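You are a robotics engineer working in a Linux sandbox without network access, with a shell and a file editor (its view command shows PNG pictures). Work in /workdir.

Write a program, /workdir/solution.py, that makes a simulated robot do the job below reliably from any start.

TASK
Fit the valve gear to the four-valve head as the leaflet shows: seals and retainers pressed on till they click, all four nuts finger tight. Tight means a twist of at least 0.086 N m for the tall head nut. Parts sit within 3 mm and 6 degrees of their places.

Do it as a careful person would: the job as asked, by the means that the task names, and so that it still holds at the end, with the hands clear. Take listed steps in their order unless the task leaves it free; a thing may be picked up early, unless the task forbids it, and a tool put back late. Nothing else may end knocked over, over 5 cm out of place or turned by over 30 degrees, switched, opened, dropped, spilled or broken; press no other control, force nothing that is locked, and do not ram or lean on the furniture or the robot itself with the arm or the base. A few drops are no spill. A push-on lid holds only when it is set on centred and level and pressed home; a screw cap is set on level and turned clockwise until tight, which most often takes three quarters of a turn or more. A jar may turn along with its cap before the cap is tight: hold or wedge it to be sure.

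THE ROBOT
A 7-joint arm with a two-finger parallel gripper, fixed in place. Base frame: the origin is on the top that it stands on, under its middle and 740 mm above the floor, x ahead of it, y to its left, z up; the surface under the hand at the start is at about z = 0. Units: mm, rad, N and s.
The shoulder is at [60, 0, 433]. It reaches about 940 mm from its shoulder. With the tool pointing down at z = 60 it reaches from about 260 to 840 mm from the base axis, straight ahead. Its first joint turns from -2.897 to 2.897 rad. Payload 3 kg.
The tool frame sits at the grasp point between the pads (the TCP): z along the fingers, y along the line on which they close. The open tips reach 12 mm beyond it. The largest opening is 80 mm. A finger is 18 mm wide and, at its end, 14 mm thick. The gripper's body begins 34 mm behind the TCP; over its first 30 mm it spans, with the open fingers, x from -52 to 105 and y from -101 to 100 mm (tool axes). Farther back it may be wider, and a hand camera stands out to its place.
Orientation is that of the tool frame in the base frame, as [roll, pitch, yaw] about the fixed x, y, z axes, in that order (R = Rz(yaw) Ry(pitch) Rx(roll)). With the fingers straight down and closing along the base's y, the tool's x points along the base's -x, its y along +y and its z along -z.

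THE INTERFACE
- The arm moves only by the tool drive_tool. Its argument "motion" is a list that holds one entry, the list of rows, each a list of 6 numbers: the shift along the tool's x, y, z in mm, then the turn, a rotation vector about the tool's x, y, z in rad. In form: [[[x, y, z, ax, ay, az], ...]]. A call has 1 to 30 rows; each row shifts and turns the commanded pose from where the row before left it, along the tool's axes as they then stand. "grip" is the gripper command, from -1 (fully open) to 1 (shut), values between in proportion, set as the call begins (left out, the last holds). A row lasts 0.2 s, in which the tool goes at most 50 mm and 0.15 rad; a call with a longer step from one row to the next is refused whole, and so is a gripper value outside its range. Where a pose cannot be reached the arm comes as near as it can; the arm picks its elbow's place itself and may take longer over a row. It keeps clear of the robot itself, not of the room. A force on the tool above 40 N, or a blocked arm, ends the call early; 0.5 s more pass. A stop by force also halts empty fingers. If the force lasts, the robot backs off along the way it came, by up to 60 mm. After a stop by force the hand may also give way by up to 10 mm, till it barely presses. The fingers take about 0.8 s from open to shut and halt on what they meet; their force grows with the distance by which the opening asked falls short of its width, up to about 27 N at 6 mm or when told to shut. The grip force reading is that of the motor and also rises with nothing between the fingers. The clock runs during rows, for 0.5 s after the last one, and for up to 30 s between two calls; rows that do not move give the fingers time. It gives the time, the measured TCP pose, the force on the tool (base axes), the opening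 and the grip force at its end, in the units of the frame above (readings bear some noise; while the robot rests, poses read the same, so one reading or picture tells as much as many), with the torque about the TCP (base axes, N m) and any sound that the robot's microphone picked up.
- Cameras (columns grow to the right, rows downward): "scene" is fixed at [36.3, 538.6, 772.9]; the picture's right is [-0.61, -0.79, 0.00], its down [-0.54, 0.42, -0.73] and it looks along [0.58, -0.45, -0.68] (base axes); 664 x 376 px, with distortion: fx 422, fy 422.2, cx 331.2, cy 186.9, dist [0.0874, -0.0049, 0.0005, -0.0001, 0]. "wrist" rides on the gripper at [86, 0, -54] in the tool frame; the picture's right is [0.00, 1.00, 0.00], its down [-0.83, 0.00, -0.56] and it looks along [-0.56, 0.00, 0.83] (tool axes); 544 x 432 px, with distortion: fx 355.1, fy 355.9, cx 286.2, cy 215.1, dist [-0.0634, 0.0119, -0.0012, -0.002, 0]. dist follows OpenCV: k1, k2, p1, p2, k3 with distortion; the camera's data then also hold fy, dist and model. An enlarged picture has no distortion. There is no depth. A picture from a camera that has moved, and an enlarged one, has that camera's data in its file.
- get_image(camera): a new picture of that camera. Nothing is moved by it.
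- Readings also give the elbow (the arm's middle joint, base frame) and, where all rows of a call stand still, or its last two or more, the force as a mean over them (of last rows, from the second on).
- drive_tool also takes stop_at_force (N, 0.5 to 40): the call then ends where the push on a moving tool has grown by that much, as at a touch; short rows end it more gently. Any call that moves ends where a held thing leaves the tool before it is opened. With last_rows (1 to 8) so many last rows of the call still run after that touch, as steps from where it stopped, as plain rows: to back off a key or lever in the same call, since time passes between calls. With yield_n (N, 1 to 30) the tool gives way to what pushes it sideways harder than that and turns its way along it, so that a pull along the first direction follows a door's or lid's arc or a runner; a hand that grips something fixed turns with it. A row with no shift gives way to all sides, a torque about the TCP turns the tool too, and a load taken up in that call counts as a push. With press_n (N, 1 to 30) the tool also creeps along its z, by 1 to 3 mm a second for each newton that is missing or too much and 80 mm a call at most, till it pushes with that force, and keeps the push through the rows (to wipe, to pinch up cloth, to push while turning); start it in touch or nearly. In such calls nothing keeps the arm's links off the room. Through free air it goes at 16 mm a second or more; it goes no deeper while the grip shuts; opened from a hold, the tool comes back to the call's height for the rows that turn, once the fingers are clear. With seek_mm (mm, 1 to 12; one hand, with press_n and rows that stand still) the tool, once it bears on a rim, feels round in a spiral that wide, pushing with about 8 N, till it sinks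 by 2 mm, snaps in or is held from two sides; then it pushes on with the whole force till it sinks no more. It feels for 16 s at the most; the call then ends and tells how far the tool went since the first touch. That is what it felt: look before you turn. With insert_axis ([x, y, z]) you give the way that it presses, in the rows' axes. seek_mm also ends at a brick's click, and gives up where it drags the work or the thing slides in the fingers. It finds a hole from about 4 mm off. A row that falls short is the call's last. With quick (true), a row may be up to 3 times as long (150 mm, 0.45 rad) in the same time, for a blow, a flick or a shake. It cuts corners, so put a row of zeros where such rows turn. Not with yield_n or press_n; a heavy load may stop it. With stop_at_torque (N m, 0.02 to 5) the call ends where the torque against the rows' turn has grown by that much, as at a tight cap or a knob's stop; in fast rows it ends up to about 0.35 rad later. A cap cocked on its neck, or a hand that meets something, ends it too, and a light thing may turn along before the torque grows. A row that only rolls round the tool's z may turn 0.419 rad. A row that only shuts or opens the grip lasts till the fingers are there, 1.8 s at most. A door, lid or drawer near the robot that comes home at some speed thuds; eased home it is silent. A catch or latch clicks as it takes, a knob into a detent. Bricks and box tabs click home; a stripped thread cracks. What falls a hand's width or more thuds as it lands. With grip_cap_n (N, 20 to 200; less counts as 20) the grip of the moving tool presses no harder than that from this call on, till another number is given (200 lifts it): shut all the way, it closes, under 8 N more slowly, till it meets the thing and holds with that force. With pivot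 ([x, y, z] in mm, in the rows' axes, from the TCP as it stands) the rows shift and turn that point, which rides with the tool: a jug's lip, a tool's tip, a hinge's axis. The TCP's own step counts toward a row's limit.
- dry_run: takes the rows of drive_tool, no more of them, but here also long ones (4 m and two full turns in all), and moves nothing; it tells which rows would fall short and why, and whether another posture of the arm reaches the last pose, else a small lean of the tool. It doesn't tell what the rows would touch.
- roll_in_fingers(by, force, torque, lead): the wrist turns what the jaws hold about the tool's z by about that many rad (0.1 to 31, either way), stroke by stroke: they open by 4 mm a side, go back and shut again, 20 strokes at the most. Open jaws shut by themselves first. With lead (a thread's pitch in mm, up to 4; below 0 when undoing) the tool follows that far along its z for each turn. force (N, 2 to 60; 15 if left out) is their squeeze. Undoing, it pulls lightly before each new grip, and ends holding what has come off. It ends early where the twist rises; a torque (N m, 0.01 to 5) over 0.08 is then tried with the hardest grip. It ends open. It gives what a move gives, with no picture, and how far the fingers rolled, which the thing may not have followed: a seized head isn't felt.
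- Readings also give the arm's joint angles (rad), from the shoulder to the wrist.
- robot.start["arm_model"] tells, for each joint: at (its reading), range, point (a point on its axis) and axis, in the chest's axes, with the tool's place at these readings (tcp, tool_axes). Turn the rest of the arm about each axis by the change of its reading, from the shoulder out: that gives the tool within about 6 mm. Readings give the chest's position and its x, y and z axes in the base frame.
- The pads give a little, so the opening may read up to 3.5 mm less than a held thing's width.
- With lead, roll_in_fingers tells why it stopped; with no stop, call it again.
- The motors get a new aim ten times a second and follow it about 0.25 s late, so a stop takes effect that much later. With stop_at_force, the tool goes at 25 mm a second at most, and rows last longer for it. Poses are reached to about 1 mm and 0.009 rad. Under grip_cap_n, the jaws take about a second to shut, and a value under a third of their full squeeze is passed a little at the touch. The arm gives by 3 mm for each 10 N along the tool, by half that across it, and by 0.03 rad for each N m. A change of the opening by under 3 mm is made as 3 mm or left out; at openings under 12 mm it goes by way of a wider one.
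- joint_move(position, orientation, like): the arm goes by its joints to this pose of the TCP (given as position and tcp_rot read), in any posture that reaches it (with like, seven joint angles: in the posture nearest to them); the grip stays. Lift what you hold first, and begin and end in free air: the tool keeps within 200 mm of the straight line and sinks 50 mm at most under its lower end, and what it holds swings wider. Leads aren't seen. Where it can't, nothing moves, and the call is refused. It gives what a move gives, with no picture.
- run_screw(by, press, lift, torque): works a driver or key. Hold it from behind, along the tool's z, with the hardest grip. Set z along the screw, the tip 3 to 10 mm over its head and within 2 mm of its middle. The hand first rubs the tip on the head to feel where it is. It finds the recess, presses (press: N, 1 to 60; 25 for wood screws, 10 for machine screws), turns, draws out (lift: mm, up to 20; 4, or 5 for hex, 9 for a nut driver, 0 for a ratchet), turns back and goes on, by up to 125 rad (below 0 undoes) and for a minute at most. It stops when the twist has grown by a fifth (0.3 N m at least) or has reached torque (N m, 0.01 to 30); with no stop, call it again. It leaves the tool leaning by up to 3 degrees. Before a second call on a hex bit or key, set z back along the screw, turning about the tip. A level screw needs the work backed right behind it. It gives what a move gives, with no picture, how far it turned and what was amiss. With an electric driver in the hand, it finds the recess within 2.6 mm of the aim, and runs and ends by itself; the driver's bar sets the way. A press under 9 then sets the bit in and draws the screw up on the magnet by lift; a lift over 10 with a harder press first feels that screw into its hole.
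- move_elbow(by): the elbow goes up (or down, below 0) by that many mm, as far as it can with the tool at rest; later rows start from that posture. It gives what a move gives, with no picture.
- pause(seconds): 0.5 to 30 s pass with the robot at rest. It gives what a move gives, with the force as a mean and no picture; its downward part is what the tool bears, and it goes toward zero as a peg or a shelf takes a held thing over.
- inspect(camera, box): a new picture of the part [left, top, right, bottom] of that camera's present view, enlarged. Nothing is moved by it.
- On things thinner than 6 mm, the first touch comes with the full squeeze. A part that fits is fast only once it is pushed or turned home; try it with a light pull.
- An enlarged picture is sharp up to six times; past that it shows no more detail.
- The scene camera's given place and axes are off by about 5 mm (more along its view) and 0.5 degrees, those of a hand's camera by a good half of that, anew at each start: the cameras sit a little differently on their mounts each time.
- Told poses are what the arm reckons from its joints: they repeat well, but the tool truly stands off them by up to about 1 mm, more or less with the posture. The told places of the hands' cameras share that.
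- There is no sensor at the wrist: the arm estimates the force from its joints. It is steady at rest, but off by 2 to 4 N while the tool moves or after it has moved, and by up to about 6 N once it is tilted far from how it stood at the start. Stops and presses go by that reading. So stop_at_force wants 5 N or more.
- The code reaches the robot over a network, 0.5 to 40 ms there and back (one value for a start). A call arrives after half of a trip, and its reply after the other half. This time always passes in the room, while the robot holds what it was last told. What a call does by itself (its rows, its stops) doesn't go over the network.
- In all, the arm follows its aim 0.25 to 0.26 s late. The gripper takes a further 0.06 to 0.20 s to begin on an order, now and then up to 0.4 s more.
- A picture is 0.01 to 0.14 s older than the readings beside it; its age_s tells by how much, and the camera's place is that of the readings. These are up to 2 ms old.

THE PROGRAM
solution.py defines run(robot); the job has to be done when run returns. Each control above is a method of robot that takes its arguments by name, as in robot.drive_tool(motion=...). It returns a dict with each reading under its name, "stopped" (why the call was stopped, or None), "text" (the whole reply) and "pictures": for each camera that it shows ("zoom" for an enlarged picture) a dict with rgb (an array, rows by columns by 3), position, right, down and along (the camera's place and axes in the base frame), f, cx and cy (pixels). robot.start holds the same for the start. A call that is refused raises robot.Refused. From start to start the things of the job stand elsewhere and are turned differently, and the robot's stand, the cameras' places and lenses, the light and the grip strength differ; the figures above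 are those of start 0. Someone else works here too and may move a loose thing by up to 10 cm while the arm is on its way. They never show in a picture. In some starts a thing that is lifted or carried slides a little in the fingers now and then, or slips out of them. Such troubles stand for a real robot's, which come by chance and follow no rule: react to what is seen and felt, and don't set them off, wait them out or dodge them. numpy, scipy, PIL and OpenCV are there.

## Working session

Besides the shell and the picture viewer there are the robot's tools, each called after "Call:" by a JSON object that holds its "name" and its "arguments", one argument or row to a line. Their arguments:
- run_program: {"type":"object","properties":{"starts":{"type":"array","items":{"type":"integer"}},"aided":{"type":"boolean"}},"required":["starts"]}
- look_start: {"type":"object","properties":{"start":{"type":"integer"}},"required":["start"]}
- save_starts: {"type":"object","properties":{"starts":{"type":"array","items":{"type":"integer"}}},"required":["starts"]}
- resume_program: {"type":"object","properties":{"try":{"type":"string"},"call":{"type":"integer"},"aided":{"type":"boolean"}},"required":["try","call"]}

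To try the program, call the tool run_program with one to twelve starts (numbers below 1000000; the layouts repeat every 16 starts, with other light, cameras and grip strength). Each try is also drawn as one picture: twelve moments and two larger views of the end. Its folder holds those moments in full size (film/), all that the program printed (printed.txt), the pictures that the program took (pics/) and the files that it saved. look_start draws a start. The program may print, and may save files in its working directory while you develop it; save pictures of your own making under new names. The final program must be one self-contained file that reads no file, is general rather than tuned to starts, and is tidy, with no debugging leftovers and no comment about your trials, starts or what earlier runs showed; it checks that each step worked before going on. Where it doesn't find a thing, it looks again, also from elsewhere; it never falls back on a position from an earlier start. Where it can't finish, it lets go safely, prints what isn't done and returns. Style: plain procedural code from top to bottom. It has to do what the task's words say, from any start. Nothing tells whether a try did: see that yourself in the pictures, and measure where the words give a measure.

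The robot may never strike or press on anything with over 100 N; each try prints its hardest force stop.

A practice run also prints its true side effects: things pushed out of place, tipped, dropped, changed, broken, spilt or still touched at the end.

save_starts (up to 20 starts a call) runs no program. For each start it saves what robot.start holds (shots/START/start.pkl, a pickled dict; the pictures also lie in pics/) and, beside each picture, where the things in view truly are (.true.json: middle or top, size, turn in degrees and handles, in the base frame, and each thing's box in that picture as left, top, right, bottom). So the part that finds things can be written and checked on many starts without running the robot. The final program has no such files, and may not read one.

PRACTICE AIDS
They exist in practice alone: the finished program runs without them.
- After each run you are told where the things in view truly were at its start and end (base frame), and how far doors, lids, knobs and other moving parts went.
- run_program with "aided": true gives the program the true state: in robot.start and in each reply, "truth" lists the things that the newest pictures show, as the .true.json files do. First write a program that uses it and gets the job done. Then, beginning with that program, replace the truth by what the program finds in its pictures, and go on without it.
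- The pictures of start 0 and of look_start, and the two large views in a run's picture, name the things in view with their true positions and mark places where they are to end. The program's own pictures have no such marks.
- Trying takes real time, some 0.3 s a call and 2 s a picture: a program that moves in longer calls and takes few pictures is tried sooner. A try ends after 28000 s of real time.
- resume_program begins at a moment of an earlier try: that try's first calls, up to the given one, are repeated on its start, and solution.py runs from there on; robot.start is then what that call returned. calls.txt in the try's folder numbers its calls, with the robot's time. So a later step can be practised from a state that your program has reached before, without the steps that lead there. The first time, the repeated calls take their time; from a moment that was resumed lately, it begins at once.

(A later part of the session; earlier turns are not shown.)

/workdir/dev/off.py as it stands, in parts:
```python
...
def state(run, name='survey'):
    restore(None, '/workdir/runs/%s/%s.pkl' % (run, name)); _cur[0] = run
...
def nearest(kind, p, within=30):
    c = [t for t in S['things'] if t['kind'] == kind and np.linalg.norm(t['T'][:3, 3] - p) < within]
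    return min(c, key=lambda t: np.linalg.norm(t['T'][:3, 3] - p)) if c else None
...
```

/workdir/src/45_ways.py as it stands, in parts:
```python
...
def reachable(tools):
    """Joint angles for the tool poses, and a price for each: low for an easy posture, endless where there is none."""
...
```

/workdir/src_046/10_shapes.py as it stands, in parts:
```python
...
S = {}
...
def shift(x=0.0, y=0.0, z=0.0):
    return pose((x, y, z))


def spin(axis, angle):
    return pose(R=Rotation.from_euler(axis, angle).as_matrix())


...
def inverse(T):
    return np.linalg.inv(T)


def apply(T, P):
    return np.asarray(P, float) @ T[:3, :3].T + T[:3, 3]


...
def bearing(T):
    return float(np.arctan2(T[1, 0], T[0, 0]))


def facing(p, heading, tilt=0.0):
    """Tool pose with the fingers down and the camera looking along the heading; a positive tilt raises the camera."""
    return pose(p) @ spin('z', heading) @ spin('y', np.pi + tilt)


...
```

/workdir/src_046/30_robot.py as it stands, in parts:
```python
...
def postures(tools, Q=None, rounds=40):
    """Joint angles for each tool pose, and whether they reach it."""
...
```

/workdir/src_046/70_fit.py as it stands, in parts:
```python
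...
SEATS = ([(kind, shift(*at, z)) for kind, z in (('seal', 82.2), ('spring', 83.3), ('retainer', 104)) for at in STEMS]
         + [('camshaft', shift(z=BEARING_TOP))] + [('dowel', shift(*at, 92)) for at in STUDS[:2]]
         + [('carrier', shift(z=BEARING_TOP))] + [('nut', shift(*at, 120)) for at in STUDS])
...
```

```bash
cd /workdir; cat src/70_fit.py
```

```text
# ---------------------------------------------------------------- fitting parts to the head

SEATS = ([(kind, shift(*at, z)) for kind, z in (('seal', 82.2), ('spring', 83.3), ('retainer', 104)) for at in STEMS]
         + [('camshaft', shift(z=BEARING_TOP))] + [('dowel', shift(*at, 92)) for at in STUDS[:2]]
         + [('carrier', shift(z=BEARING_TOP))] + [('nut', shift(*at, 120)) for at in STUDS])
# The heights over its seat of a part just before it meets the head, and of the part where the fingers let go of it.
ENTRY = dict(seal=(37, 24), spring=(46, 0), retainer=(14, 0.7), camshaft=(24, 0), dowel=(39, 11.3), carrier=(34.5, 0),
             nut=(11, 7.9))
# For a push with the finger tips: their gap, the height of the part's top over its origin, and how far the arm may give.
PUSH = dict(seal=(7, 6, 19), spring=(15, 17, 0), retainer=(8, 6, 19), dowel=(15.5, 8.2, 13), carrier=(8, 40, 10))
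RELEASE = dict(seal=20, spring=30, retainer=20, camshaft=34, dowel=15.5, carrier=24, nut=19)  # openings that fit in the head
CLICKS = ('seal', 'retainer')
FLAT = np.pi / 3
NUT_GRIP = 134.5  # the tool's height in the head's frame while it turns a nut
TIGHT = (0.15, 0.12)  # the twist asked of a nut in N m, at first and at the least


def locate_head():
    """Bring the head's pose up to date from where the camera is; it has some play on its board."""
    pic = photo(apply(S['head'], (0, 0, 85)), 190)
    pic['screens'] += fitted_shapes()
    if S['held']:
        pic['screens'] += shapes(S['held']['kind'], pic['tool'] @ S['held']['G'])
    for radius, turns in ((4, (0,)), (30, (-0.08, -0.04, 0, 0.04, 0.08))):
        guesses = [pose((*S['head'][:2, 3], HEAD_LIFT)) @ spin('z', bearing(S['head']) + a) for a in turns]
        _, share, T = search(MODELS['head'], guesses, [pic], radius, [1.5, 1, 0.6, 0.4, 0.3, 0.3], keep=2,
                             freedom=(3, 3, 0.01, 1e-5, 1e-5, 0.01))
        log('  head', round(share, 2), vec(inverse(S['head']) @ T)[[0, 1, 5]]); save('head_%d' % (share * 100), pic, [(MODELS['head'], T)])  #D
        if share > 0.55:
            S['head'] = T
            if apart(T, S['board']) > 4 or askew(T, S['board']) > 0.04:
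                S['board'] = shift(z=-HEAD_LIFT) @ T
            return True
    return False


def steady():
    """Look at how the part sits in the fingers. False if it has slid or can't be made out."""
    held = S['held']
    kind, G, M = held['kind'], held['G'], MODELS[held['kind']]
    pic = photo(middle(kind, S['tool'] @ G), 50 if kind in SMALL else 135)
    tool, squash, fits = pic['tool'], np.diag([1, 0.73 if kind == 'seal' else 1, 1, 1]), []
    for z in (0, -2.5, 2.5, 5):
        T = fit(M, tool @ shift(z=z) @ squash @ G, [pic], [1.5] + FINE, (0.7, 0.5, 0.7, 0.02, 0.08, 0.02), tool[:3, :3])
        fits.append((np.divide(*agreement(M, T, [pic])) - 0.05 * (z != 0), inverse(tool) @ T))
    share, seen = max(fits, key=lambda c: c[0])
    save('in_%s_%d' % (kind, share * 100), pic, [(M, tool @ seen)])  #D
    seen = pose(seen[:3, 3], twist(rotvec((inverse(squash) @ seen)[:3, :3])))
    log('  inhand', round(share, 2), (seen - G)[:3, 3], np.degrees(rotvec(seen[:3, :3] @ G[:3, :3].T)))  #D
    if share < SURE[kind] - 0.05:
        return False
    held['G'] = seen
    axis = 1 if kind == 'camshaft' else 2
    if apart(seen, G) > (1.5 if kind in SMALL else 3) or angle(seen[:3, axis], G[:3, axis]) > 0.09:
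        return False
    if kind in SMALL:
        held['G'] = pose(seen[:3, 3], G[:3, :3])
    return True


def lower(goal, force, beyond=2.5, near=1.7):
    """Go straight down to a tool pose, feeling round for the way in where it sticks. How high the tool ends over it."""
    held = S['held']
    for radius in (1.0, 1.8, 0):
        drive(shift(z=-beyond) @ goal, step=3, stop_at_force=force)
        left = S['tool'][2, 3] - goal[2, 3]
        log('  lower', round(left, 1), 'F', round(S['force'], 1), 'miss', (S['tool'] - goal)[:2, 3])  #D
        if left < near or not radius or S['held'] is not held:
            return left
        here = shift(z=left - 3) @ goal
        drive(*[shift(x, y) @ here for x, y in circle(radius, n=8)], here)


def thread(goal):
    """Work the held seal gently onto its stem, which spreads the fingers. False if it stays on the tip."""
    for y in (0, 0.9, -0.9, 1.7, -1.7):
        if S['held'] and S['gap'] < 10.2 and settle(shift(z=36) @ goal @ shift(y=y)):
            lower(shift(z=30) @ goal @ shift(y=y), 10, 0)
            log('  thread', y, S['gap'])  #D
    return S['gap'] >= 10.2


def push_home(kind, seat):
    """Push on a part's top with the finger tips, till it clicks if it should. False if it isn't felt in its seat."""
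    (gap, top, hardest), entry = PUSH[kind], ENTRY[kind][0]
    heading, point = np.arctan2(-S['aim'][0, 1], S['aim'][1, 1]), apply(seat, (0, 0, top + 12))
    for again in range(3):
        if again:
            jaws(RELEASE[kind])
            rise(point[2] + entry + 10)
            locate_head()
        goal = facing(apply(S['head'], point), heading)
        if kind == 'dowel':  # the hand leans outwards, as its inner finger would brush the camshaft and turn it
            side = np.sign(goal[:2, 1] @ (goal - S['head'])[:2, 3])
            goal = goal @ shift(0, side * 3.9, 12) @ spin('x', side * 0.15) @ shift(0, -side * gap / 2, -12)
        settle(shift(z=entry if again else 6) @ goal, step=10, stop_at_force=10)
        jaws(gap)
        left = lower(goal, 9, 7, 3.8 if kind == 'dowel' else 1.7)
        for give in range(7, hardest + 1, 3):
            if not -3 < left < 5.5 or not drive(shift(z=-give) @ goal, step=3):
                break
            left = S['tool'][2, 3] - goal[2, 3]
            log('  press', give, round(left, 1), 'F', round(S['force'], 1))  #D
            if S['clicked'] if kind in CLICKS else left < 0.9:
                break
        if S['clicked'] if kind in CLICKS else -3 < left < 1.7:
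            return True
        if again and left < -3:
            return False
    if kind in SMALL:
        S['jammed'] = left > 2.5
        S['doubts'] += [f'no click was heard from a {kind}'] * (kind in CLICKS and not S['jammed'])
    return kind in SMALL and not S['jammed']


def seen_in_seat(kind, seat, heights):
    """The pose in which a part shows at about one of these heights over its seat, in the seat's frame, or None."""
    M, T, turns = MODELS[kind], S['head'] @ seat, np.radians((0, 15, 30, 45) if kind == 'nut' else (0,))
    pic = screened(photo(middle(kind, T) + (0, 0, np.mean(heights)), 45 if kind in SMALL else 140), seat)
    freedom = (0.4, 0.4, 2, 0.005, 0.005, 0.2) if kind in SMALL else (1, 1, 3, 0.05, 0.05, 0.02)
    fits = [fit(M, T @ shift(z=z) @ spin('z', a), [pic], FINE, freedom, T[:3, :3]) for z in heights for a in turns]
    share, seen = max(((np.divide(*agreement(M, U, [pic])), U) for U in fits), key=lambda c: c[0])
    if kind == 'camshaft':
        _, share, seen = rolled(seen, [pic])
    log('  seen', round(share, 2), vec(inverse(T) @ seen)); save('seen_%s_%d' % (kind, share * 100), pic, [(M, seen)])  #D
    return inverse(T) @ seen if share > (0.38 if kind == 'spring' else SURE[kind]) else None


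def turn_by_gear(seat, roll):
    """Turn the camshaft in its bearings, stroke by stroke, by the rim of its gear."""
    strokes = int(np.ceil(abs(roll) / 0.7))
    arcs = np.array([[seat @ spin('y', a) @ clasp((0, -63, 0), h, 0, 0, 8) for a in np.linspace(-roll, roll, 5) / strokes / 2]
                     for h in (90, 270)])
    arc = min(arcs, key=lambda arc: reachable(S['head'] @ arc)[1].max())
    if not (travel(shift(z=50) @ S['head'] @ arc[2], 44) and locate_head()):
        return
    arc = S['head'] @ arc
    if settle(shift(z=27) @ arc[2]) and settle(arc[2], step=3, stop_at_force=8):
        for _ in range(strokes):
            turned = drive(arc[0], stop_at_force=15) and jaws(28) and drive(*arc[1:], stop_at_force=20)
            log('  gear', turned, S['gap'], round(S['force'], 1))  #D
            if not (jaws(44) and turned):
                break
        drive(arc[2])
    rise(arc[2, 2, 3] + 50, 10)


def lobes_up(seat):
    """Check that the camshaft lies in its bearings, and turn it till its lobes point up. False if it doesn't lie so."""
    for again in range(5):
        seen = seen_in_seat('camshaft', seat, (0, 4))
        if seen is None or np.linalg.norm(seen[:3, 3]) > 2 or angle(seen[:3, 1], (0, 1, 0)) > 0.06:
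            return False
        roll = np.arctan2(seen[0, 2], seen[2, 2])
        if abs(roll) < (0.05 if again < 3 else 0.085):
            return True
        turn_by_gear(seat, -roll)
    return False


def check_camshaft():
    """Look at the lobes once more before the carrier covers them, and set them right if they have turned."""
    seat = dict(SEATS)['camshaft']
    for by in (0.3, 0, 0.6):
        if view((S['head'] @ seat)[:3, 3], 190, by=by) and locate_head() and lobes_up(seat):
            return
    S['doubts'].append("the camshaft's lobes may not point up")


def nut_height(seat):
    seen = seen_in_seat('nut', seat, np.arange(0, 9, 1.3))
    return None if seen is None else seen[2, 3]


def tighten(start):
    """Roll a nut on in short strokes from this tool pose till it has twice stood the twist. False if it doesn't."""
    stops, (torque, least) = 0, TIGHT
    for _ in range(50):
        reply = note(S['robot'].roll_in_fingers(by=1.04, force=15, torque=torque, lead=1.5))
        log('    roll', round(S['tool'][2, 3], 1), S['gap'], reply['fingers rolled'], reply['strokes'], torque, reply['stopped'])  #D
        S['aim'] = S['tool']
        if S['gap'] < 10:
            return False
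        drive(start, turn=0.36)
        if reply['stopped'] and 'twist' in reply['stopped']:
            stops += 1
        elif reply['strokes'] > 1:  # the hardest grip went over the nut's corners
            torque = max(torque - 0.015, least)
        else:
            stops = 0
        if stops == 2:
            return True
    return False


def screw_down(seat):
    """Run the nut down its stud a flat at a time, in the sector that the carrier leaves to the fingers, and tighten it."""
    start, lowest = S['aim'], apply(S['head'], (0, 0, NUT_GRIP))[2]
    drive(start @ spin('z', FLAT), turn=0.2)
    let_go(RELEASE['nut'])
    drive(start, turn=0.36)
    strokes, before = 8, 99
    for _ in range(8):
        for _ in range(strokes):
            start = shift(z=-min(0.25, start[2, 3] - lowest)) @ start
            drive(S['aim'], start @ spin('z', FLAT), turn=0.36, gap=0)
            gripped = S['gap'] > 10
            if not gripped or S['force'] > 12: log('    stroke', S['gap'], round(S['force'], 1))  #D
            drive(S['aim'], start, turn=0.36, gap=RELEASE['nut'])
            if not gripped:
                return False
        height = nut_height(seat)
        if height is None or height < 1.5 or height > before - 0.2:
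            break
        strokes, before = int(np.clip((height - 0.8) / 0.3, 1, 12)), height
    done = tighten(start) and (nut_height(seat) or 0) < 2.5
    S['jammed'] = not done and S['gap'] > 10
    return done


def retighten(seat):
    """Try a nut once more, now that the others pull on the carrier too. False if it isn't felt to be tight."""
    H = clasp((0, 0, NUT_GRIP - seat[2, 3]), 0, 0, 0, 0)
    grip = approach('nut', seat, inverse(H))[1] @ H
    if not (travel(shift(z=30) @ S['head'] @ grip, RELEASE['nut']) and locate_head()):
        return False
    start = S['head'] @ grip
    done = settle(shift(z=10) @ start) and drive(start, step=3, stop_at_force=8) and tighten(start)
    jaws(RELEASE['nut'])
    rise(start[2, 3] + 30, 10)
    return done


def secure(kind, seat, goal):
    """Make a part fast that has been set on its seat from this tool pose. False if it isn't found to be in place."""
    entry, release = ENTRY[kind]
    if kind == 'nut':
        if not S['held']:
            jaws(RELEASE[kind])
            drive(shift(z=release) @ goal, step=3, stop_at_force=8)
        done = screw_down(seat)
        jaws(RELEASE[kind])
    else:
        if S['held']:
            drive(shift(z=S['tool'][2, 3] - goal[2, 3]) @ goal)
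        let_go(RELEASE[kind])
        done = kind in PUSH and (S['clicked'] and kind in CLICKS or push_home(kind, seat))
    rise(goal[2, 3] + entry + 20, 10)
    if kind == 'camshaft':
        done = lobes_up(seat)
    elif S['jammed'] and kind in PUSH:
        seen = seen_in_seat(kind, seat, (0, 3, 6))
        done = seen is not None and seen[2, 3] < 2.5
        S['jammed'] = not done
    if done:
        S['fitted'].append((kind, seat))
        S['lost'].pop(kind, None)
    return done


def insert(seat):
    """Bring the held part into its seat and make it fast. If that fails, it is still in the hand, loose or lost."""
    held = S['held']
    kind, lenient, (entry, release) = held['kind'], held['tries'] > 5, ENTRY[held['kind']]
    turned = approach(kind, seat, held['G'])[1]
    if not (steady() or lenient) or not travel(shift(z=entry + 20) @ S['head'] @ turned @ inverse(held['G'])):
        return
    if not locate_head() or not (steady() or lenient):
        return
    goal, S['clicked'] = S['head'] @ turned @ inverse(held['G']), False
    settle(shift(z=entry) @ goal)
    stuck = kind == 'seal' and not thread(goal)
    if S['held'] and not stuck:
        left = lower(shift(z=release) @ goal, 10, 0 if kind in ('seal', 'dowel') else 2.5)
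        stuck = left > (2.5 if kind in ('nut', 'camshaft', 'carrier') else 5)
    if S['held'] and stuck:
        rise(goal[2, 3] + entry + 15, 5)
        return
    if not secure(kind, seat, goal):
        log('  INSERT FAILED')  #D
        if kind in SMALL:
            S['lost'][kind] = (S['head'] @ seat)[:3, 3]
        else:
            add(kind, S['head'] @ seat, tries=held['tries'] + 1)


def vacant(seat):
    return all(seat is not taken for _, taken in S['fitted'])


def fallen_in(kind, near):
    """If a part that was lost over the head has fallen into a seat of its kind, finish fitting it there."""
    H, _, _ = fitting_grips(kind, [0])[0]
    for seat in (seat for k, seat in SEATS if k == kind and vacant(seat)):
        if np.linalg.norm((near - apply(S['head'], seat[:3, 3]))[:2]) < 50:
            grip = approach(kind, seat, inverse(H))[1] @ H
            log('  FALLEN IN?', seat[:3, 3])  #D
            if travel(shift(z=ENTRY[kind][0] + 20) @ S['head'] @ grip, RELEASE[kind]) and locate_head():
                S['clicked'] = False
                if seen_in_seat(kind, seat, (0, 3, 8)) is not None and secure(kind, seat, S['head'] @ grip):
                    return


def neighbours(thing):
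    others = sorted((other for other in S['things'] if other is not thing), key=lambda other: apart(other['T'], thing['T']))
    return [other for other in others[:4] if apart(other['T'], thing['T']) < 150]


def make_room(thing):
    """Free a part that no grip reaches: move the neighbour that is in the way, or else push the part itself."""
    log('MAKE ROOM')  #D
    others, culprits = neighbours(thing), []
    for other in others:
        forget(other)
        if not culprits and plan(thing, None):
            culprits.append(other)
        S['things'].append(other)
    if any(take(other, None) for other in culprits) or not shove(thing) and any(take(other, None) for other in others):
        moved = set_down()
        if moved:
            examine(moved)


def in_head(thing):
    return ground(thing['T'][:3, 3]) > PLATE_TOP


def rank(thing):
    """The order in which like parts are taken: any that fell into the head, then the sure, untried and near ones."""
    doubtful = surety(thing) <= BEYOND_DOUBT
    return thing['tries'] - thing['share'] + apart(thing['T'], S['head']) / 1000 + doubtful - 8 * in_head(thing)


def fit_part(kind, seat):
    """Fetch a part of this kind, stand it the right way up if need be, and fit it. False if the seat stays vacant."""
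    thing = None
    for _ in range(25):
        if kind in S['lost'] and not S['jammed']:
            fallen_in(kind, S['lost'][kind])
        if S['jammed'] or not vacant(seat):
            break
        while S['lost']:
            seek(*S['lost'].popitem())
        if not loose(kind):
            seek(kind)
        if not loose(kind):
            break
        thing = thing or min(loose(kind), key=rank)
        if take(thing, seat):
            if S['held']['direct']:
                insert(seat)
            thing = set_down() if S['held'] else None
            continue
        thing['tries'] += 1
        if len(thing['failed']) > 4:
            refute(thing)
        elif in_head(thing) and (thing['blocked'] or len(thing['failed']) > 1):
            if kind in SMALL and (drag(thing) or shove(thing)):
                thing['failed'] = thing['failed'][-2:]
        elif thing['blocked'] and all(other['blocked'] for other in loose(kind)):
            make_room(thing)
        elif len(thing['failed']) == 2:
            for other in neighbours(thing):
                examine(other)
        thing = None
    return not vacant(seat)


def assemble():
    """Do the job. Why it can't be finished comes back, or None."""
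    if not find_bench():
        return 'the head and its leaflet were not found'
    survey(list(COUNT))
    for kind in ('carrier', 'camshaft'):
        seek(kind)
    log('missing', {k: missing(k) for k in COUNT if missing(k)}); dump('survey')  #D
    for kind, seat in SEATS:
        log('=====', kind, seat[:3, 3])  #D
        if kind == 'carrier':
            check_camshaft()
        if not fit_part(kind, seat):
            return f'a {kind} ' + ('is jammed' if S['jammed'] else 'could not be fitted' if loose(kind) else 'was not found')
        dump('s%02d' % (len(S['fitted']) - 1))  #D
    for kind, seat in SEATS[-COUNT['nut']:]:
        log('===== retighten', seat[:3, 3])  #D
        if not (retighten(seat) or retighten(seat)):
            S['doubts'].append('a nut could not be tried a second time')


def run(robot):
    begin(robot)
    try:
        trouble = assemble()
    except robot.Refused as refusal:
        trouble = f'the robot refused a call ({refusal})'
    if S['held']:
        set_down()
    rise(S['aim'][2, 3] + 60)
    jaws(80)
    left = [kind for kind, _ in SEATS[len(S['fitted']):]]
    if left:
        print(f'Stopped because {trouble}. Not fitted:', ', '.join(f'{left.count(k)} x {k}' for k in COUNT if k in left))
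    else:
        print('The valve gear is fitted and all four nuts are tight.')
    for doubt in S['doubts']:
        print(f'Not certain: {doubt}.')
```

```bash
cd /workdir; cat dev/t_arm4.py; ls runs/046_start88/*.pkl | grep -v '/d[0-9]' | head -40; grep -n "retainer" runs/046_start88/log.txt | head -30 | cut -c1-200; sed -n '/def postures/,/^def /p' src/30_robot.py
```

```text
from off import *
import time
runs={}
for f in sorted(glob.glob('/workdir/runs/0[34]*/s19.pkl')):
    r=f.split('/')[-2]; runs[int(r.split('start')[1])%16]=r
new=P.arm_room
for k in sorted(runs):
    state(runs[k]); S['used']=[]
    for th in list(S['things']):
        th.setdefault('failed',[])
        b=apply(inverse(S['head']),th['T'][:3,3])
        far=(th['T'][:2,3]-S['head'][:2,3])@unit(S['head'][:2,3]-(60,0))
        if far<40: continue
        seat=[s for kk,s in SEATS if kk==th['kind']][0]
        res=[]
        for fn in (lambda Q,m=0: np.full(len(np.atleast_2d(Q)),99.), new):
            P.arm_room=fn
            w=plan(th,seat)
            res.append(w and (round(w['price'],1),w['direct'],round(np.degrees(np.arccos(-(th['T']@w['H'])[2,2]))),round(np.degrees(w['tilt']))))
        if (res[0] is None)!=(res[1] is None) or res[0] and (res[1][0]-res[0][0]>0.5 or res[0][1]!=res[1][1]) or res[1] is None: print(runs[k],th['kind'],b.round(),res,flush=True)
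print(sorted(runs))
runs/046_start88/s00.pkl
runs/046_start88/s01.pkl
runs/046_start88/s02.pkl
runs/046_start88/s03.pkl
runs/046_start88/s04.pkl
runs/046_start88/s05.pkl
runs/046_start88/s06.pkl
runs/046_start88/s07.pkl
runs/046_start88/s08.pkl
runs/046_start88/s09.pkl
runs/046_start88/s10.pkl
runs/046_start88/survey.pkl
14:  14.5   spot 1.03 [0.06 0.45] retainer 43 0.7 [353.87 417.07  10.  ] 55 None
15:  14.5   spot 1.0 [0.07 0.48] retainer 84 0.83 [686.75 301.13  18.  ] 0 None
17:  14.5   spot 0.94 [0.11 0.55] retainer 94 0.86 [815.99 326.92  18.  ] 0 None
31:  86.3   spot 1.32 [0.06 0.47] retainer 76 0.8 [782.74 422.39   6.  ] 0 None
184: 506.8 ===== retainer [ 33.  15. 104.]
185: 509.4   examine retainer 75 0.82 [686.12 301.55  18.  ] [-0.63  0.42 -0.  ] 0
201: 547.1 ===== retainer [ 33. -15. 104.]
202: 551.5   examine retainer 81 0.86 [815.6  327.32  18.  ] [-0.39  0.39  0.  ] 0
209: 583.3   examine retainer 75 0.83 [701.04 201.74  18.  ] [-0.87 -1.97 -0.34] 0
224: 617.4 ===== retainer [-33.  15. 104.]
225: 620.2   examine retainer 51 0.77 [353.45 417.73  10.08] [-0.42  0.66  0.07] 55
233: 658.1   examine retainer 68 0.79 [267.32 323.11  18.  ] [ 0.77 -1.32  0.54] 0
247: 687.3 ===== retainer [-33. -15. 104.]
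248: 691.6   examine retainer 84 0.88 [781.19 422.16   6.  ] [-1.55 -0.23 -0.  ] 0
254: 724.6   examine retainer 76 0.82 [786.37 442.98   6.  ] [ 4.68 20.3  -0.  ] 0
258: 756.0   examine retainer 65 0.77 [786.31 442.92   6.  ] [-0.06 -0.06 -0.  ] 0
262: 787.3   examine retainer 65 0.77 [786.64 443.07   6.  ] [0.33 0.15 0.  ] 0
266: 818.5   examine retainer 67 0.78 [786.32 443.13   6.  ] [-0.33  0.06  0.  ] 0
270: 849.6   examine retainer 66 0.77 [786.29 443.13   6.  ] [-0.03  0.    0.  ] 0
274: 880.8   examine retainer 66 0.77 [786.28 443.21   6.  ] [-0.01  0.07  0.  ] 0
278: 911.9   examine retainer 65 0.77 [786.25 443.02   6.  ] [-0.03 -0.19 -0.  ] 0
282: 943.1   examine retainer 68 0.78 [786.47 443.14   6.  ] [0.21 0.12 0.  ] 0
286: 974.2   examine retainer 65 0.77 [786.47 443.19   6.  ] [ 0.01  0.05 -0.  ] 0
290:1005.4   examine retainer 66 0.77 [786.4  442.98   6.  ] [-0.07 -0.21 -0.  ] 0
294:1036.5   examine retainer 66 0.77 [786.49 443.01   6.  ] [0.09 0.03 0.  ] 0
298:1067.7   examine retainer 66 0.77 [786.39 443.21   6.  ] [-0.1  0.2 -0. ] 0
302:1098.8   examine retainer 66 0.77 [786.4  443.21   6.  ] [ 0.01 -0.   -0.  ] 0
306:1130.1   examine retainer 67 0.77 [786.37 443.26   6.  ] [-0.03  0.05  0.  ] 0
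310:1161.3   examine retainer 66 0.77 [786.35 443.03   6.  ] [-0.01 -0.23 -0.  ] 0
314:1192.4   examine retainer 66 0.77 [786.39 443.06   6.  ] [0.03 0.03 0.  ] 0
def postures(tools, Q=None, rounds=40):
    """Joint angles for each tool pose, and whether they reach it."""
    tools = np.reshape(tools, (-1, 4, 4))
    p, R = tools[:, :3, 3], tools[:, :3, :3]
    lo, hi = S['arm']['range'].T + [[0.08], [-0.08]]
    if Q is None:
        Q = np.tile([0, 0.5, 0, 2.1, 0, 0.7, 0], (len(p), 1))
        Q[:, 0] = np.arctan2(p[:, 1], p[:, 0] - 60)
        Q[:, 6] = (Q[:, 0] - np.arctan2(-R[:, 0, 1], R[:, 1, 1]) + 1.25 * np.pi) % (2 * np.pi) - 1.25 * np.pi
    Q = np.clip(np.broadcast_to(Q, (len(p), 7)), lo, hi)
    for _ in range(rounds):
        t, T, points, axes = forward(Q)
        e = np.c_[(p - t) / 300, rotvec(R @ T.transpose(0, 2, 1))]
        J = np.concatenate([np.cross(axes, t[:, None] - points) / 300, axes], 2).transpose(0, 2, 1)
        J2 = J * (np.where((Q <= lo) | (Q >= hi), 0.05, 1) * [1, 1, 0.15, 1, 1, 1, 1])[:, None]
        J2 = J2.transpose(0, 2, 1)
        d = (J2 @ np.linalg.solve(J @ J2 + 3e-4 * np.eye(6), e[..., None]))[..., 0]
        Q = np.clip(Q + d / np.maximum(1, np.abs(d).max(1) / 0.35)[:, None], lo, hi)
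    return Q, np.linalg.norm(e, axis=1) < 3e-3


def blend(A, B, share):
```

```bash
cd /workdir; sed -n 1,110p src/10_shapes.py | cut -c1-170; sed -n 245,256p runs/046_start88/log.txt | cut -c1-200
```

```text
"""Fit the valve gear to the four-valve head: seals, springs, retainers, camshaft, dowels, carrier, nuts.

Everything is located by matching edge models to the hand camera's pictures. Lengths are in mm, angles in rad,
poses are 4 x 4 matrices in the base frame unless said otherwise.
"""
import cv2
import numpy as np
from scipy.spatial.transform import Rotation

S = {}


# ---------------------------------------------------------------- poses

def pose(p=(0, 0, 0), R=np.eye(3)):
    T = np.eye(4)
    T[:3, :3], T[:3, 3] = R, p
    return T


def shift(x=0.0, y=0.0, z=0.0):
    return pose((x, y, z))


def spin(axis, angle):
    return pose(R=Rotation.from_euler(axis, angle).as_matrix())


def twist(vector):
    return Rotation.from_rotvec(vector).as_matrix()


def rotvec(R):
    return Rotation.from_matrix(R).as_rotvec()


def inverse(T):
    return np.linalg.inv(T)


def apply(T, P):
    return np.asarray(P, float) @ T[:3, :3].T + T[:3, 3]


def unit(v):
    return v / (np.linalg.norm(v, axis=-1, keepdims=True) + 1e-12)


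def angle(a, b):
    return float(np.arccos(np.clip(unit(np.asarray(a, float)) @ unit(np.asarray(b, float)), -1, 1)))


def apart(A, B):
    return float(np.linalg.norm(A[:3, 3] - B[:3, 3]))


def askew(A, B):
    return float(np.linalg.norm(rotvec(A[:3, :3].T @ B[:3, :3])))


def bearing(T):
    return float(np.arctan2(T[1, 0], T[0, 0]))


def facing(p, heading, tilt=0.0):
    """Tool pose with the fingers down and the camera looking along the heading; a positive tilt raises the camera."""
    return pose(p) @ spin('z', heading) @ spin('y', np.pi + tilt)


# ---------------------------------------------------------------- edge models

def loft(lo, hi, rims=(1, 1), sides=True, T=np.eye(4)):
    """A convex solid between two like polygons: its edges (ends, face normals, sharpness), face planes and corners."""
    lo, hi = apply(T, lo), apply(T, hi)
    mid = (lo.mean(0) + hi.mean(0)) / 2
    lo2, hi2 = np.roll(lo, -1, 0), np.roll(hi, -1, 0)
    side = unit(np.cross(hi2 - lo, hi - lo2))
    side *= np.sign(np.sum(side * (lo + hi2 - 2 * mid), 1))[:, None]
    up = unit(np.cross(lo - lo.mean(0), lo2 - lo.mean(0)).sum(0))
    up = np.tile(up * np.sign(up @ (hi.mean(0) - mid)), (len(lo), 1))
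    before = np.roll(side, 1, 0)
    sharp = np.sum(side * before, 1) < 0.7
    groups = [(lo, lo2, side, -up, sharp | True), (hi, hi2, side, up, sharp | True), (lo, hi, side, before, sharp)]
    edges = [np.c_[g] for g, wanted in zip(groups, (*rims, sides)) if wanted]
    normals = np.r_[side, -up[:1], up[:1]]
    planes = np.c_[normals, np.sum(normals * np.r_[lo, lo[:1], hi[:1]], 1)]
    return np.concatenate(edges + [np.zeros((0, 13))]), planes, np.r_[lo, hi]


def level(outline, z):
    return np.c_[outline, np.full(len(outline), float(z))]


def circle(r, at=(0, 0), n=32):
    a = np.arange(n) * 2 * np.pi / n
    return np.c_[at[0] + r * np.cos(a), at[1] + r * np.sin(a)]


def rounded(a, b, r):
    t = np.linspace(0, np.pi / 2, 7)
    return np.concatenate([np.c_[sx * (a - r) + r * np.cos(t + k * np.pi / 2), sy * (b - r) + r * np.sin(t + k * np.pi / 2)]
                           for k, (sx, sy) in enumerate([(1, 1), (-1, 1), (-1, -1), (1, -1)])])


def prism(outline, z0, z1, **kw):
    return loft(level(outline, z0), level(outline, z1), **kw)


def cone(r0, z0, r1, z1, at=(0, 0), n=32, **kw):
    return loft(level(circle(r0, at, n), z0), level(circle(r1, at, n), z1), **kw)
 686.0   press 7 -0.4 F 21.6
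 687.3 cpu 151
 687.3 ===== retainer [-33. -15. 104.]
 691.6   examine retainer 84 0.88 [781.19 422.16   6.  ] [-1.55 -0.23 -0.  ] 0
 691.6   plan 15.57 width 10 tool z [ 0.2   0.63 -0.75] G [-9.   -0.64 14.  ] set 35
 706.5   hover 0.81 [0.5  0.52 0.  ] 0
 718.8   miss [-0.11 -0.24 -0.02  0.24 -0.18 -0.02] arm [14.] [12.]
 719.8   gap 0.0 of 10
 720.9   TAKE FAILED
 724.6   examine retainer 76 0.82 [786.37 442.98   6.  ] [ 4.68 20.3  -0.  ] 0
 724.6   BLOCKED
 724.6 MAKE ROOM
```

```bash
cd /workdir; sed -n 110,255p src/10_shapes.py | cut -c1-170; cat src/30_robot.py | sed -n 1,60p
```

```text
    return loft(level(circle(r0, at, n), z0), level(circle(r1, at, n), z1), **kw)


def rod(r, z0, z1, at=(0, 0), n=32, **kw):
    return cone(r, z0, r, z1, at, n, **kw)


def block(x0, x1, y0, y1, z0, z1, **kw):
    return prism([(x0, y0), (x1, y0), (x1, y1), (x0, y1)], z0, z1, **kw)


def lathe(*profile):
    return [cone(r0, z0, r1, z1, rims=(k == 0 or profile[k - 1][1] == z0, 1))
            for k, ((r0, z0), (r1, z1)) in enumerate(zip(profile, profile[1:])) if z1 > z0]


def line(points, normal, closed=False, T=np.eye(4)):
    """An edge on a face, such as the rim of a hole."""
    P = apply(T, points)
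    a, b = (P, np.roll(P, -1, 0)) if closed else (P[:-1], P[1:])
    n = np.tile(T[:3, :3] @ normal, (len(a), 1))
    return np.c_[a, b, n, n, np.ones(len(a))], None, None


def ring(r, z, side=1, at=(0, 0)):
    return line(level(circle(r, at), z), (0, 0, side), True)


def model(pieces, step=1.0):
    E = np.concatenate([p[0] for p in pieces])
    count = np.maximum(1, np.round(np.linalg.norm(E[:, 3:6] - E[:, :3], axis=1) / step)).astype(int)
    i = np.repeat(np.arange(len(E)), count)
    t = (np.concatenate([np.arange(c) for c in count]) + 0.5) / count[i]
    E, span = E[i], (E[:, 3:6] - E[:, :3])[i]
    return dict(P=E[:, :3] + span * t[:, None], D=span / count[i, None], N1=E[:, 6:9], N2=E[:, 9:12], sharp=E[:, 12] > 0,
                solids=[p[1:] for p in pieces if p[1] is not None])


def placed(solids, T):
    """The solids (planes, corners) of a model at a pose."""
    out = []
    for planes, corners in solids:
        n = planes[:, :3] @ T[:3, :3].T
        out.append((np.c_[n, planes[:, 3] + n @ T[:3, 3]], apply(T, corners)))
    return out


STEMS = [(33, 15), (33, -15), (-33, 15), (-33, -15)]
STUDS = [(23, 44), (-23, -44), (23, -44), (-23, 44)]
BOARD_TOP, PLATE_TOP, FLOOR_TOP, HEAD_LIFT = 12.0, 22.15, 66.65, 0.65  # over the table
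BEARING_TOP, STEM_TOP, STUD_TOP = 89.0, 110.0, 121.0  # in the head's frame


def head_model():
    """The head on its plate: x points to the dark port, the camshaft's gear belongs at -y."""
    out = [block(-87, 87, -79, 79, 12, 21.5, rims=(0, 1), sides=False),
           prism(rounded(56, 68, 16), 21.5, 66, rims=(0, 0), sides=False),
           line(level(rounded(56, 68, 16), 70.65), (0, 0, 1), True),
           line(level(rounded(52.2, 64.2, 12.5), 70.65), (0, 0, 1), True)]
    for s in (-1, 1):
        out += [rod(15, 50, 70, rims=(0, 0), sides=False, T=shift(z=44) @ spin('y', s * np.pi / 2)),
                block(-13, 13, s * 36, s * 52, 66, 77, rims=(0, 0), sides=False)]
    for at in STEMS:
        out += [ring(12.5, 66, at=at), rod(8, 66, 69, at, rims=(0, 1)), rod(5, 69, 76, at, rims=(0, 1)),
                rod(2.45, 76, 109, at, rims=(0, 0)), cone(2.45, 109, 1.65, STEM_TOP, at, rims=(0, 1))]
    for at in STUDS:
        sx, sy = np.sign(at)
        out += [rod(3.75, BEARING_TOP, 119.55, at, rims=(sx != sy, 0)), cone(3.75, 119.55, 2.77, STUD_TOP, at, rims=(0, 1)),
                block(sx * 13.1, sx * 32, sy * 36, sy * 52, 66, BEARING_TOP, rims=(0, 1), sides=False),
                ring(4.2, 21.5, at=(sx * 78, sy * 70))]
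    return model(out + [ring(6.1, BEARING_TOP, at=at) for at in STUDS[:2]])


def camshaft_model(lobed=True):
    """The shaft lies along y with the gear at -y; the lobes' noses point up and outwards."""
    along = spin('x', -np.pi / 2)
    back, nose = np.linspace(0.88, 2 * np.pi - 0.88, 17), np.linspace(-0.88, 0.88, 6)
    lobe = np.r_[np.c_[11 * np.cos(back), 11 * np.sin(back)], np.c_[9.6 + 4.9 * np.cos(nose), 4.9 * np.sin(nose)]]
    out = [rod(7.95, -54, 38.3, rims=(0, 0), T=along), rod(17, -59, -53.9, T=along)]
    for s in (-1, 1):
        out += [rod(12.85, s * 38.3, s * 49.7, T=along), rod(15.1, s * 32.25, s * 35.3, T=along),
                prism(lobe if lobed else circle(11), s * 4.9, s * 17.1, T=along @ spin('z', s * 0.9 - np.pi / 2))]
    return model(out)


def carrier_model():
    """The origin is in the middle of the face that sits on the bearings."""
    out = [block(-8.55, 8.55, -27.7, 27.7, 23.8, 39, rims=(0, 1)), block(-8.5, 8.5, -37.3, 37.3, 18, 23.8, rims=(0, 1))]
    for s in (-1, 1):
        fork = [(s * 9, -8.7), (s * 30, -19.15), (s * 30, 19.15), (s * 9, 8.7)]
        out += [block(-32, 32, s * 35.9, s * 52, 0, 22.9), prism(fork, 23, 28.7, rims=(0, 0), sides=False),
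                line(level(fork[:2], 28.7), (0, 0, 1)), line(level(fork[2:], 28.7), (0, 0, 1))]
    for at in STEMS:
        out += [rod(4.55, 28.7, 31.8, at, n=6, rims=(0, 1)), rod(2.2, 31.8, 34.2, at, n=16, rims=(0, 1))]
    return model(out + [ring(4.5, 22.9, at=at) for at in STUDS])


def board_model():
    """The board with its cleats and pegs, in the frame of the head that it carries."""
    out = [block(-349.2, 349.2, -149, 129, -1, BOARD_TOP, rims=(0, 1), sides=False)]
    out += [block(x - 2.8, x + 2.8, y - 4.9, y + 4.9, BOARD_TOP, 24.2, rims=(0, 1)) for x in (138, 162) for y in (-9, 79)]
    for s in (-1, 1):
        out += [block(s * 88.7, s * 98.4, -24.7, 24.7, BOARD_TOP, 19, rims=(0, 1)),
                block(-30, 30, s * 80.7, s * 90.2, BOARD_TOP, 19, rims=(0, 1))]
    return model(out, 2)


def leaflet_model():
    """The leaning card with the room behind it. The origin is in the middle of its foot."""
    lean = spin('x', np.pi / 3)
    frames = [line([(d - 210, d, 0), (210 - d, d, 0), (210 - d, 315 - e, 0), (d - 210, 315 - e, 0)], (0, 0, 1), True, lean)
              for d, e in ((0, 0), (5.5, 33))]
    side = [(0, 0), (157.5, 272.8), (165, 272.8), (165, 0)]
    return model(frames + [loft(*([(x, y, z) for y, z in side] for x in (-210, 210)), rims=(0, 0), sides=False)], 4)


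def pads_model(gap):
    """The edges of the finger pads that the hand camera sees, in the tool frame."""
    out = []
    for s in (-1, 1):
        T = shift(y=s * gap / 2) @ np.diag([1.0, s, 1, 1])
        out += [line([(8.77, 0.5, -5.4), (8.77, 8.9, -5.4)], (1, 0, -1), T=T),
                line([(8.77, 9.42, -4.7), (8.77, 9.47, 8)], (1, 0, 0), T=T),
                line(level([(8.77, 0), (2.22, 0), (0, 1.55), (-2.22, 0), (-8.77, 0), (-8.77, 7.9)], -5.4), (0, 0, -1), T=T),
                line([(8.77, 0, -5.4), (8.77, 0, 1.15), (8.77, 1.55, 3.37), (8.77, 0, 5.6), (8.77, 0, 8)], (1, 0, 0), T=T),
                line([(7.3, 1, 10.96), (7.3, 8.4, 10.96)], (1, 0, 1), T=T),
                line([(8.77, 14.34, -3.9), (8.77, 14.18, 8)], (1, 0, 0), T=T)]
    return model(out, 0.5)


MODELS = dict(
    head=head_model(), board=board_model(), leaflet=leaflet_model(),
    camshaft=camshaft_model(), shaft=camshaft_model(False), carrier=carrier_model(),
    seal=model(lathe((6.5, -6), (6.5, 1), (5.2, 2.8), (5.2, 3.45), (5.6, 3.45), (5.6, 4.2), (5, 4.2), (5, 5.35), (4.4, 6))
               + [ring(2.72, 6), ring(5.2, -6, -1)], 0.6),
    spring=model([rod(11.2, -15.6, 15.6), ring(8.2, 15.6), ring(8.2, -15.6, -1)], 0.8),
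    retainer=model(lathe((7, -6), (7.8, -5.2), (7.8, -3), (11, -3), (11, 0.5), (6.5, 1.25), (6.5, 6))
                   + [ring(2.72, 6), ring(3.57, -6, -1)], 0.6),
    dowel=model(lathe((5.5, -8), (6, -7.45), (6, 7.45), (5.5, 8)) + [ring(4.7, 8), ring(4.7, -8, -1)], 0.6),
    nut=model([rod(8.15, -8, -6.45), rod(7.5, -6.45, 8, n=6, rims=(0, 1)), ring(4.3, 8), ring(4.3, -8, -1)], 0.6))
MODELS['coil'] = model([rod(11.2, -15.6, 15.6)], 0.8)
MODELS['coil']['sharp'][:] = False
STAND = [block(-200, 148, -132, 219, 0, 101)[1:], rod(85, 100, 330, (55, 0), 12)[1:]]
RIM = [block(*box, 66, 70.7)[1:] for s in (-1, 1) for box in ((s * 52, s * 56, -60, 60), (-48, 48, s * 64, s * 68))]


# ---------------------------------------------------------------- the robot

def note(reply):
    """Keep the readings of a reply, and notice if the held part is gone."""
    S['tool'] = pose(reply['position'], Rotation.from_euler('xyz', reply['tcp_rot']).as_matrix())
    S['joints'], S['gap'] = np.array(reply['joint angles'], float), reply['finger_gap']
    S['force'] = np.linalg.norm(reply['force'])
    S['clicked'] |= any(word in str(reply.get('heard')) for word in ('snap', 'click'))
    if reply['stopped'] or reply.get('heard'): brief(reply, '    !')  #D
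    if S['held'] and S['gap'] < S['held']['empty']:
        S['lost'][S['held']['kind']] = (S['tool'] @ S['held']['G'])[:3, 3]
        log('SLIP', 'since', round(reply['t'] - S['lifted'], 1), 'at', apply(inverse(S['head']), S['lost'][S['held']['kind']]))  #D
        S['held'] = None
    if 'leant' in reply['text']: log('    LEANT', S['joints'], arm_room(S['joints']).round(), arm_room(postures(S['tool'])[0]).round())  #D
    S['t'] = reply['t']  #D
    return reply


def told_camera(picture):
    axes = np.c_[picture['right'], picture['down'], picture['along']]
    return pose(picture['position'], Rotation.from_matrix(axes).as_matrix())


def begin(robot):
    S.update(robot=robot, held=None, lost={}, clicked=False, jammed=False, things=[], fitted=[], used=[], refuted=[], doubts=[])
    start = note({'stopped': None, **robot.start})
    arm, chest = start['arm_model'], np.array(start['chest position'], float)
    S.update(aim=S['tool'], lens=start['pictures']['wrist'])
    S['mount'] = S['camera'] = inverse(S['tool']) @ told_camera(S['lens'])
    S['arm'] = dict(at=np.array(arm['at']), range=np.array(arm['range']), point=np.array(arm['point']) + chest,
                    axis=unit(np.array(arm['axis'], float)), tcp=np.array(arm['tcp']) + chest,
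                    R=Rotation.from_matrix(np.array(arm['tool_axes']).T).as_matrix())


def forward(Q):
    """For each set of joint angles: the tool's place and axes, and each joint's place and axis."""
    arm, Q = S['arm'], np.atleast_2d(Q)
    R, t, points, axes = np.tile(np.eye(3), (len(Q), 1, 1)), np.zeros((len(Q), 3)), [], []
    for j in range(7):
        points.append(R @ arm['point'][j] + t)
        axes.append(R @ arm['axis'][j])
        R = R @ twist(np.outer(Q[:, j] - arm['at'][j], arm['axis'][j]))
        t = points[-1] - R @ arm['point'][j]
    return R @ arm['tcp'] + t, R @ arm['R'], np.stack(points, 1), np.stack(axes, 1)


def postures(tools, Q=None, rounds=40):
    """Joint angles for each tool pose, and whether they reach it."""
    tools = np.reshape(tools, (-1, 4, 4))
    p, R = tools[:, :3, 3], tools[:, :3, :3]
    lo, hi = S['arm']['range'].T + [[0.08], [-0.08]]
    if Q is None:
        Q = np.tile([0, 0.5, 0, 2.1, 0, 0.7, 0], (len(p), 1))
        Q[:, 0] = np.arctan2(p[:, 1], p[:, 0] - 60)
        Q[:, 6] = (Q[:, 0] - np.arctan2(-R[:, 0, 1], R[:, 1, 1]) + 1.25 * np.pi) % (2 * np.pi) - 1.25 * np.pi
    Q = np.clip(np.broadcast_to(Q, (len(p), 7)), lo, hi)
    for _ in range(rounds):
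        t, T, points, axes = forward(Q)
        e = np.c_[(p - t) / 300, rotvec(R @ T.transpose(0, 2, 1))]
        J = np.concatenate([np.cross(axes, t[:, None] - points) / 300, axes], 2).transpose(0, 2, 1)
```

```bash
cd /workdir/dev; cat > t_far.py <<'E'
from off import *
import time
np.set_printoptions(suppress=True, precision=2, linewidth=160)
state('046_start88', 's10'); S['used']=[]
for th in S['things']: th.setdefault('failed', [])
th = nearest('retainer', (781,422,6)); print(th['T'], apply(inverse(S['board']), th['T'][:3,3]), np.degrees(bearing(S['board'])), S['board'][:3,3])
print([(t['kind'], t['T'][:3,3].round()) for t in S['things']])
seat=[s for kk,s in SEATS if kk=='retainer'][0]
print(S['arm']['range'])
# which tool directions are reachable at that place
for p in ((781.2,422.2,10), (786.4,443,10)):
  for t in range(10,56,5):
    row=[]
    for h in range(-60,121,15):
        # tool z heading h, tilt t ; best over rolls
        z=np.array([np.cos(np.radians(h))*np.sin(np.radians(t)), np.sin(np.radians(h))*np.sin(np.radians(t)), -np.cos(np.radians(t))])
        T=facing(p, np.radians(h+180), np.radians(t))
        if T[:3,2]@z<0.99: T=facing(p, np.radians(h), np.radians(t))
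        tools=np.array([T@spin('z',a) for a in (0,np.pi)])@shift(z=-8)
        Q,ok=postures(tools); pr=reachable(tools)[1]
        row.append('%s%4.1f/%4.2f'%('y' if ok.any() else 'n', min(pr.min(),99), Q[pr.argmin(),3]))
    print(t, ' '.join(row))
E
python3 t_far.py
```

```text
[[  0.89  -0.46  -0.   782.74]
 [  0.46   0.89  -0.   422.39]
 [  0.     0.     1.     6.  ]
 [  0.     0.     0.     1.  ]] [-290.95 -164.72    6.  ] 179.81822785643482 [491.26 258.59   0.  ]
[('carrier', array([226., 209.,  12.])), ('camshaft', array([341., 224.,  35.])), ('nut', array([382., 154.,  18.])), ('nut', array([498., 155.,  19.])), ('nut', array([374., 316.,  19.])), ('dowel', array([545., 366.,  20.])), ('dowel', array([382., 380.,  20.])), ('dowel', array([169., 123.,  18.])), ('nut', array([152., 388.,  18.])), ('dowel', array([466., 171.,  23.])), ('retainer', array([783., 422.,   6.]))]
[[-2.86  2.86]
 [-1.73  1.73]
 [-2.86  2.86]
 [ 0.1   3.04]
 [-2.86  2.86]
 [-0.58  3.12]
 [-3.65  2.08]]
10 n99.0/0.70 n99.0/0.70 n99.0/0.70 n99.0/0.70 n99.0/0.70 n99.0/0.70 n99.0/0.70 n99.0/0.70 n99.0/0.70 n99.0/0.70 n99.0/0.70 n99.0/0.70 n99.0/0.70
15 n99.0/0.70 n99.0/0.70 n99.0/0.70 n99.0/0.70 n99.0/0.70 n99.0/0.70 n99.0/0.70 n99.0/0.70 n99.0/0.70 n99.0/0.70 n99.0/0.70 n99.0/0.70 n99.0/0.70
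20 n99.0/0.70 n99.0/0.70 n99.0/0.70 n99.0/0.70 n99.0/0.70 n99.0/0.19 n99.0/0.43 n99.0/0.52 n99.0/0.42 n99.0/0.79 n99.0/0.70 n99.0/0.70 n99.0/0.70
25 n99.0/0.70 n99.0/0.70 n99.0/0.70 n99.0/0.70 n99.0/0.18 y99.0/0.60 y 2.6/0.67 y99.0/0.61 n99.0/0.66 n99.0/0.65 n99.0/0.70 n99.0/0.70 n99.0/0.70
30 n99.0/0.70 n99.0/0.70 n99.0/0.70 n99.0/0.25 y99.0/0.61 y 5.4/0.76 y 4.9/0.80 y 4.1/0.76 y99.0/0.68 n99.0/0.69 n99.0/0.70 n99.0/0.70 n99.0/0.70
35 n99.0/0.70 n99.0/0.70 n99.0/0.70 n99.0/0.18 y99.0/0.72 y99.0/0.83 y99.0/0.86 y99.0/0.84 y 4.2/0.73 n99.0/0.79 n99.0/0.70 n99.0/0.70 n99.0/0.70
40 n99.0/0.70 n99.0/0.71 n99.0/0.73 n99.0/0.46 y99.0/0.77 y99.0/0.86 y99.0/0.88 y99.0/0.87 y 5.8/0.78 n99.0/0.88 n99.0/0.70 n99.0/0.71 n99.0/0.70
45 n99.0/0.70 n99.0/0.75 n99.0/0.78 n99.0/0.53 y99.0/0.79 y99.0/0.88 y99.0/0.87 y99.0/0.87 y99.0/0.90 n99.0/0.97 n99.0/0.75 n99.0/0.75 n99.0/0.71
50 n99.0/0.74 n99.0/0.79 n99.0/0.71 n99.0/0.54 y99.0/0.80 n99.0/0.85 y99.0/0.83 n99.0/0.85 y99.0/0.96 n99.0/1.05 n99.0/0.71 n99.0/0.79 n99.0/0.74
55 n99.0/0.76 n99.0/0.18 n99.0/0.70 n99.0/0.54 y99.0/0.79 n99.0/0.88 n99.0/0.76 n99.0/0.85 y99.0/1.03 n99.0/1.13 n99.0/0.65 n99.0/0.18 n99.0/0.77
10 n99.0/0.70 n99.0/0.70 n99.0/0.70 n99.0/0.70 n99.0/0.70 n99.0/0.70 n99.0/0.70 n99.0/0.70 n99.0/0.70 n99.0/0.70 n99.0/0.70 n99.0/0.70 n99.0/0.70
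15 n99.0/0.70 n99.0/0.70 n99.0/0.70 n99.0/0.70 n99.0/0.70 n99.0/0.70 n99.0/0.70 n99.0/0.70 n99.0/0.70 n99.0/0.70 n99.0/0.70 n99.0/0.70 n99.0/0.70
20 n99.0/0.70 n99.0/0.70 n99.0/0.70 n99.0/0.70 n99.0/0.70 n99.0/0.70 n99.0/0.70 n99.0/0.70 n99.0/0.70 n99.0/0.70 n99.0/0.70 n99.0/0.70 n99.0/0.70
25 n99.0/0.70 n99.0/0.70 n99.0/0.70 n99.0/0.70 n99.0/0.70 n99.0/0.71 n99.0/0.42 n99.0/0.71 n99.0/0.71 n99.0/0.80 n99.0/0.70 n99.0/0.70 n99.0/0.70
30 n99.0/0.70 n99.0/0.70 n99.0/0.70 n99.0/0.70 n99.0/0.31 n99.0/0.37 n99.0/0.50 n99.0/0.18 n99.0/0.73 n99.0/0.54 n99.0/0.70 n99.0/0.70 n99.0/0.70
35 n99.0/0.70 n99.0/0.70 n99.0/0.70 n99.0/0.71 n99.0/0.18 n99.0/0.50 n99.0/0.57 n99.0/0.53 n99.0/0.72 n99.0/0.66 n99.0/0.70 n99.0/0.70 n99.0/0.70
40 n99.0/0.70 n99.0/0.70 n99.0/0.71 n99.0/0.73 n99.0/0.46 n99.0/0.60 n99.0/0.63 n99.0/0.64 n99.0/0.72 n99.0/0.78 n99.0/0.70 n99.0/0.70 n99.0/0.70
45 n99.0/0.70 n99.0/0.73 n99.0/0.76 n99.0/0.74 n99.0/0.45 n99.0/0.62 n99.0/0.65 n99.0/0.68 n99.0/0.80 n99.0/0.88 n99.0/0.73 n99.0/0.74 n99.0/0.70
50 n99.0/0.71 n99.0/0.77 n99.0/0.18 n99.0/0.19 n99.0/0.58 n99.0/0.59 n99.0/0.59 n99.0/0.73 n99.0/0.88 n99.0/0.98 n99.0/0.77 n99.0/0.77 n99.0/0.73
55 n99.0/0.74 n99.0/0.60 n99.0/0.20 n99.0/0.18 n99.0/0.57 n99.0/0.50 n99.0/0.48 n99.0/0.67 n99.0/0.96 n99.0/1.07 n99.0/0.25 n99.0/0.29 n99.0/0.75
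```

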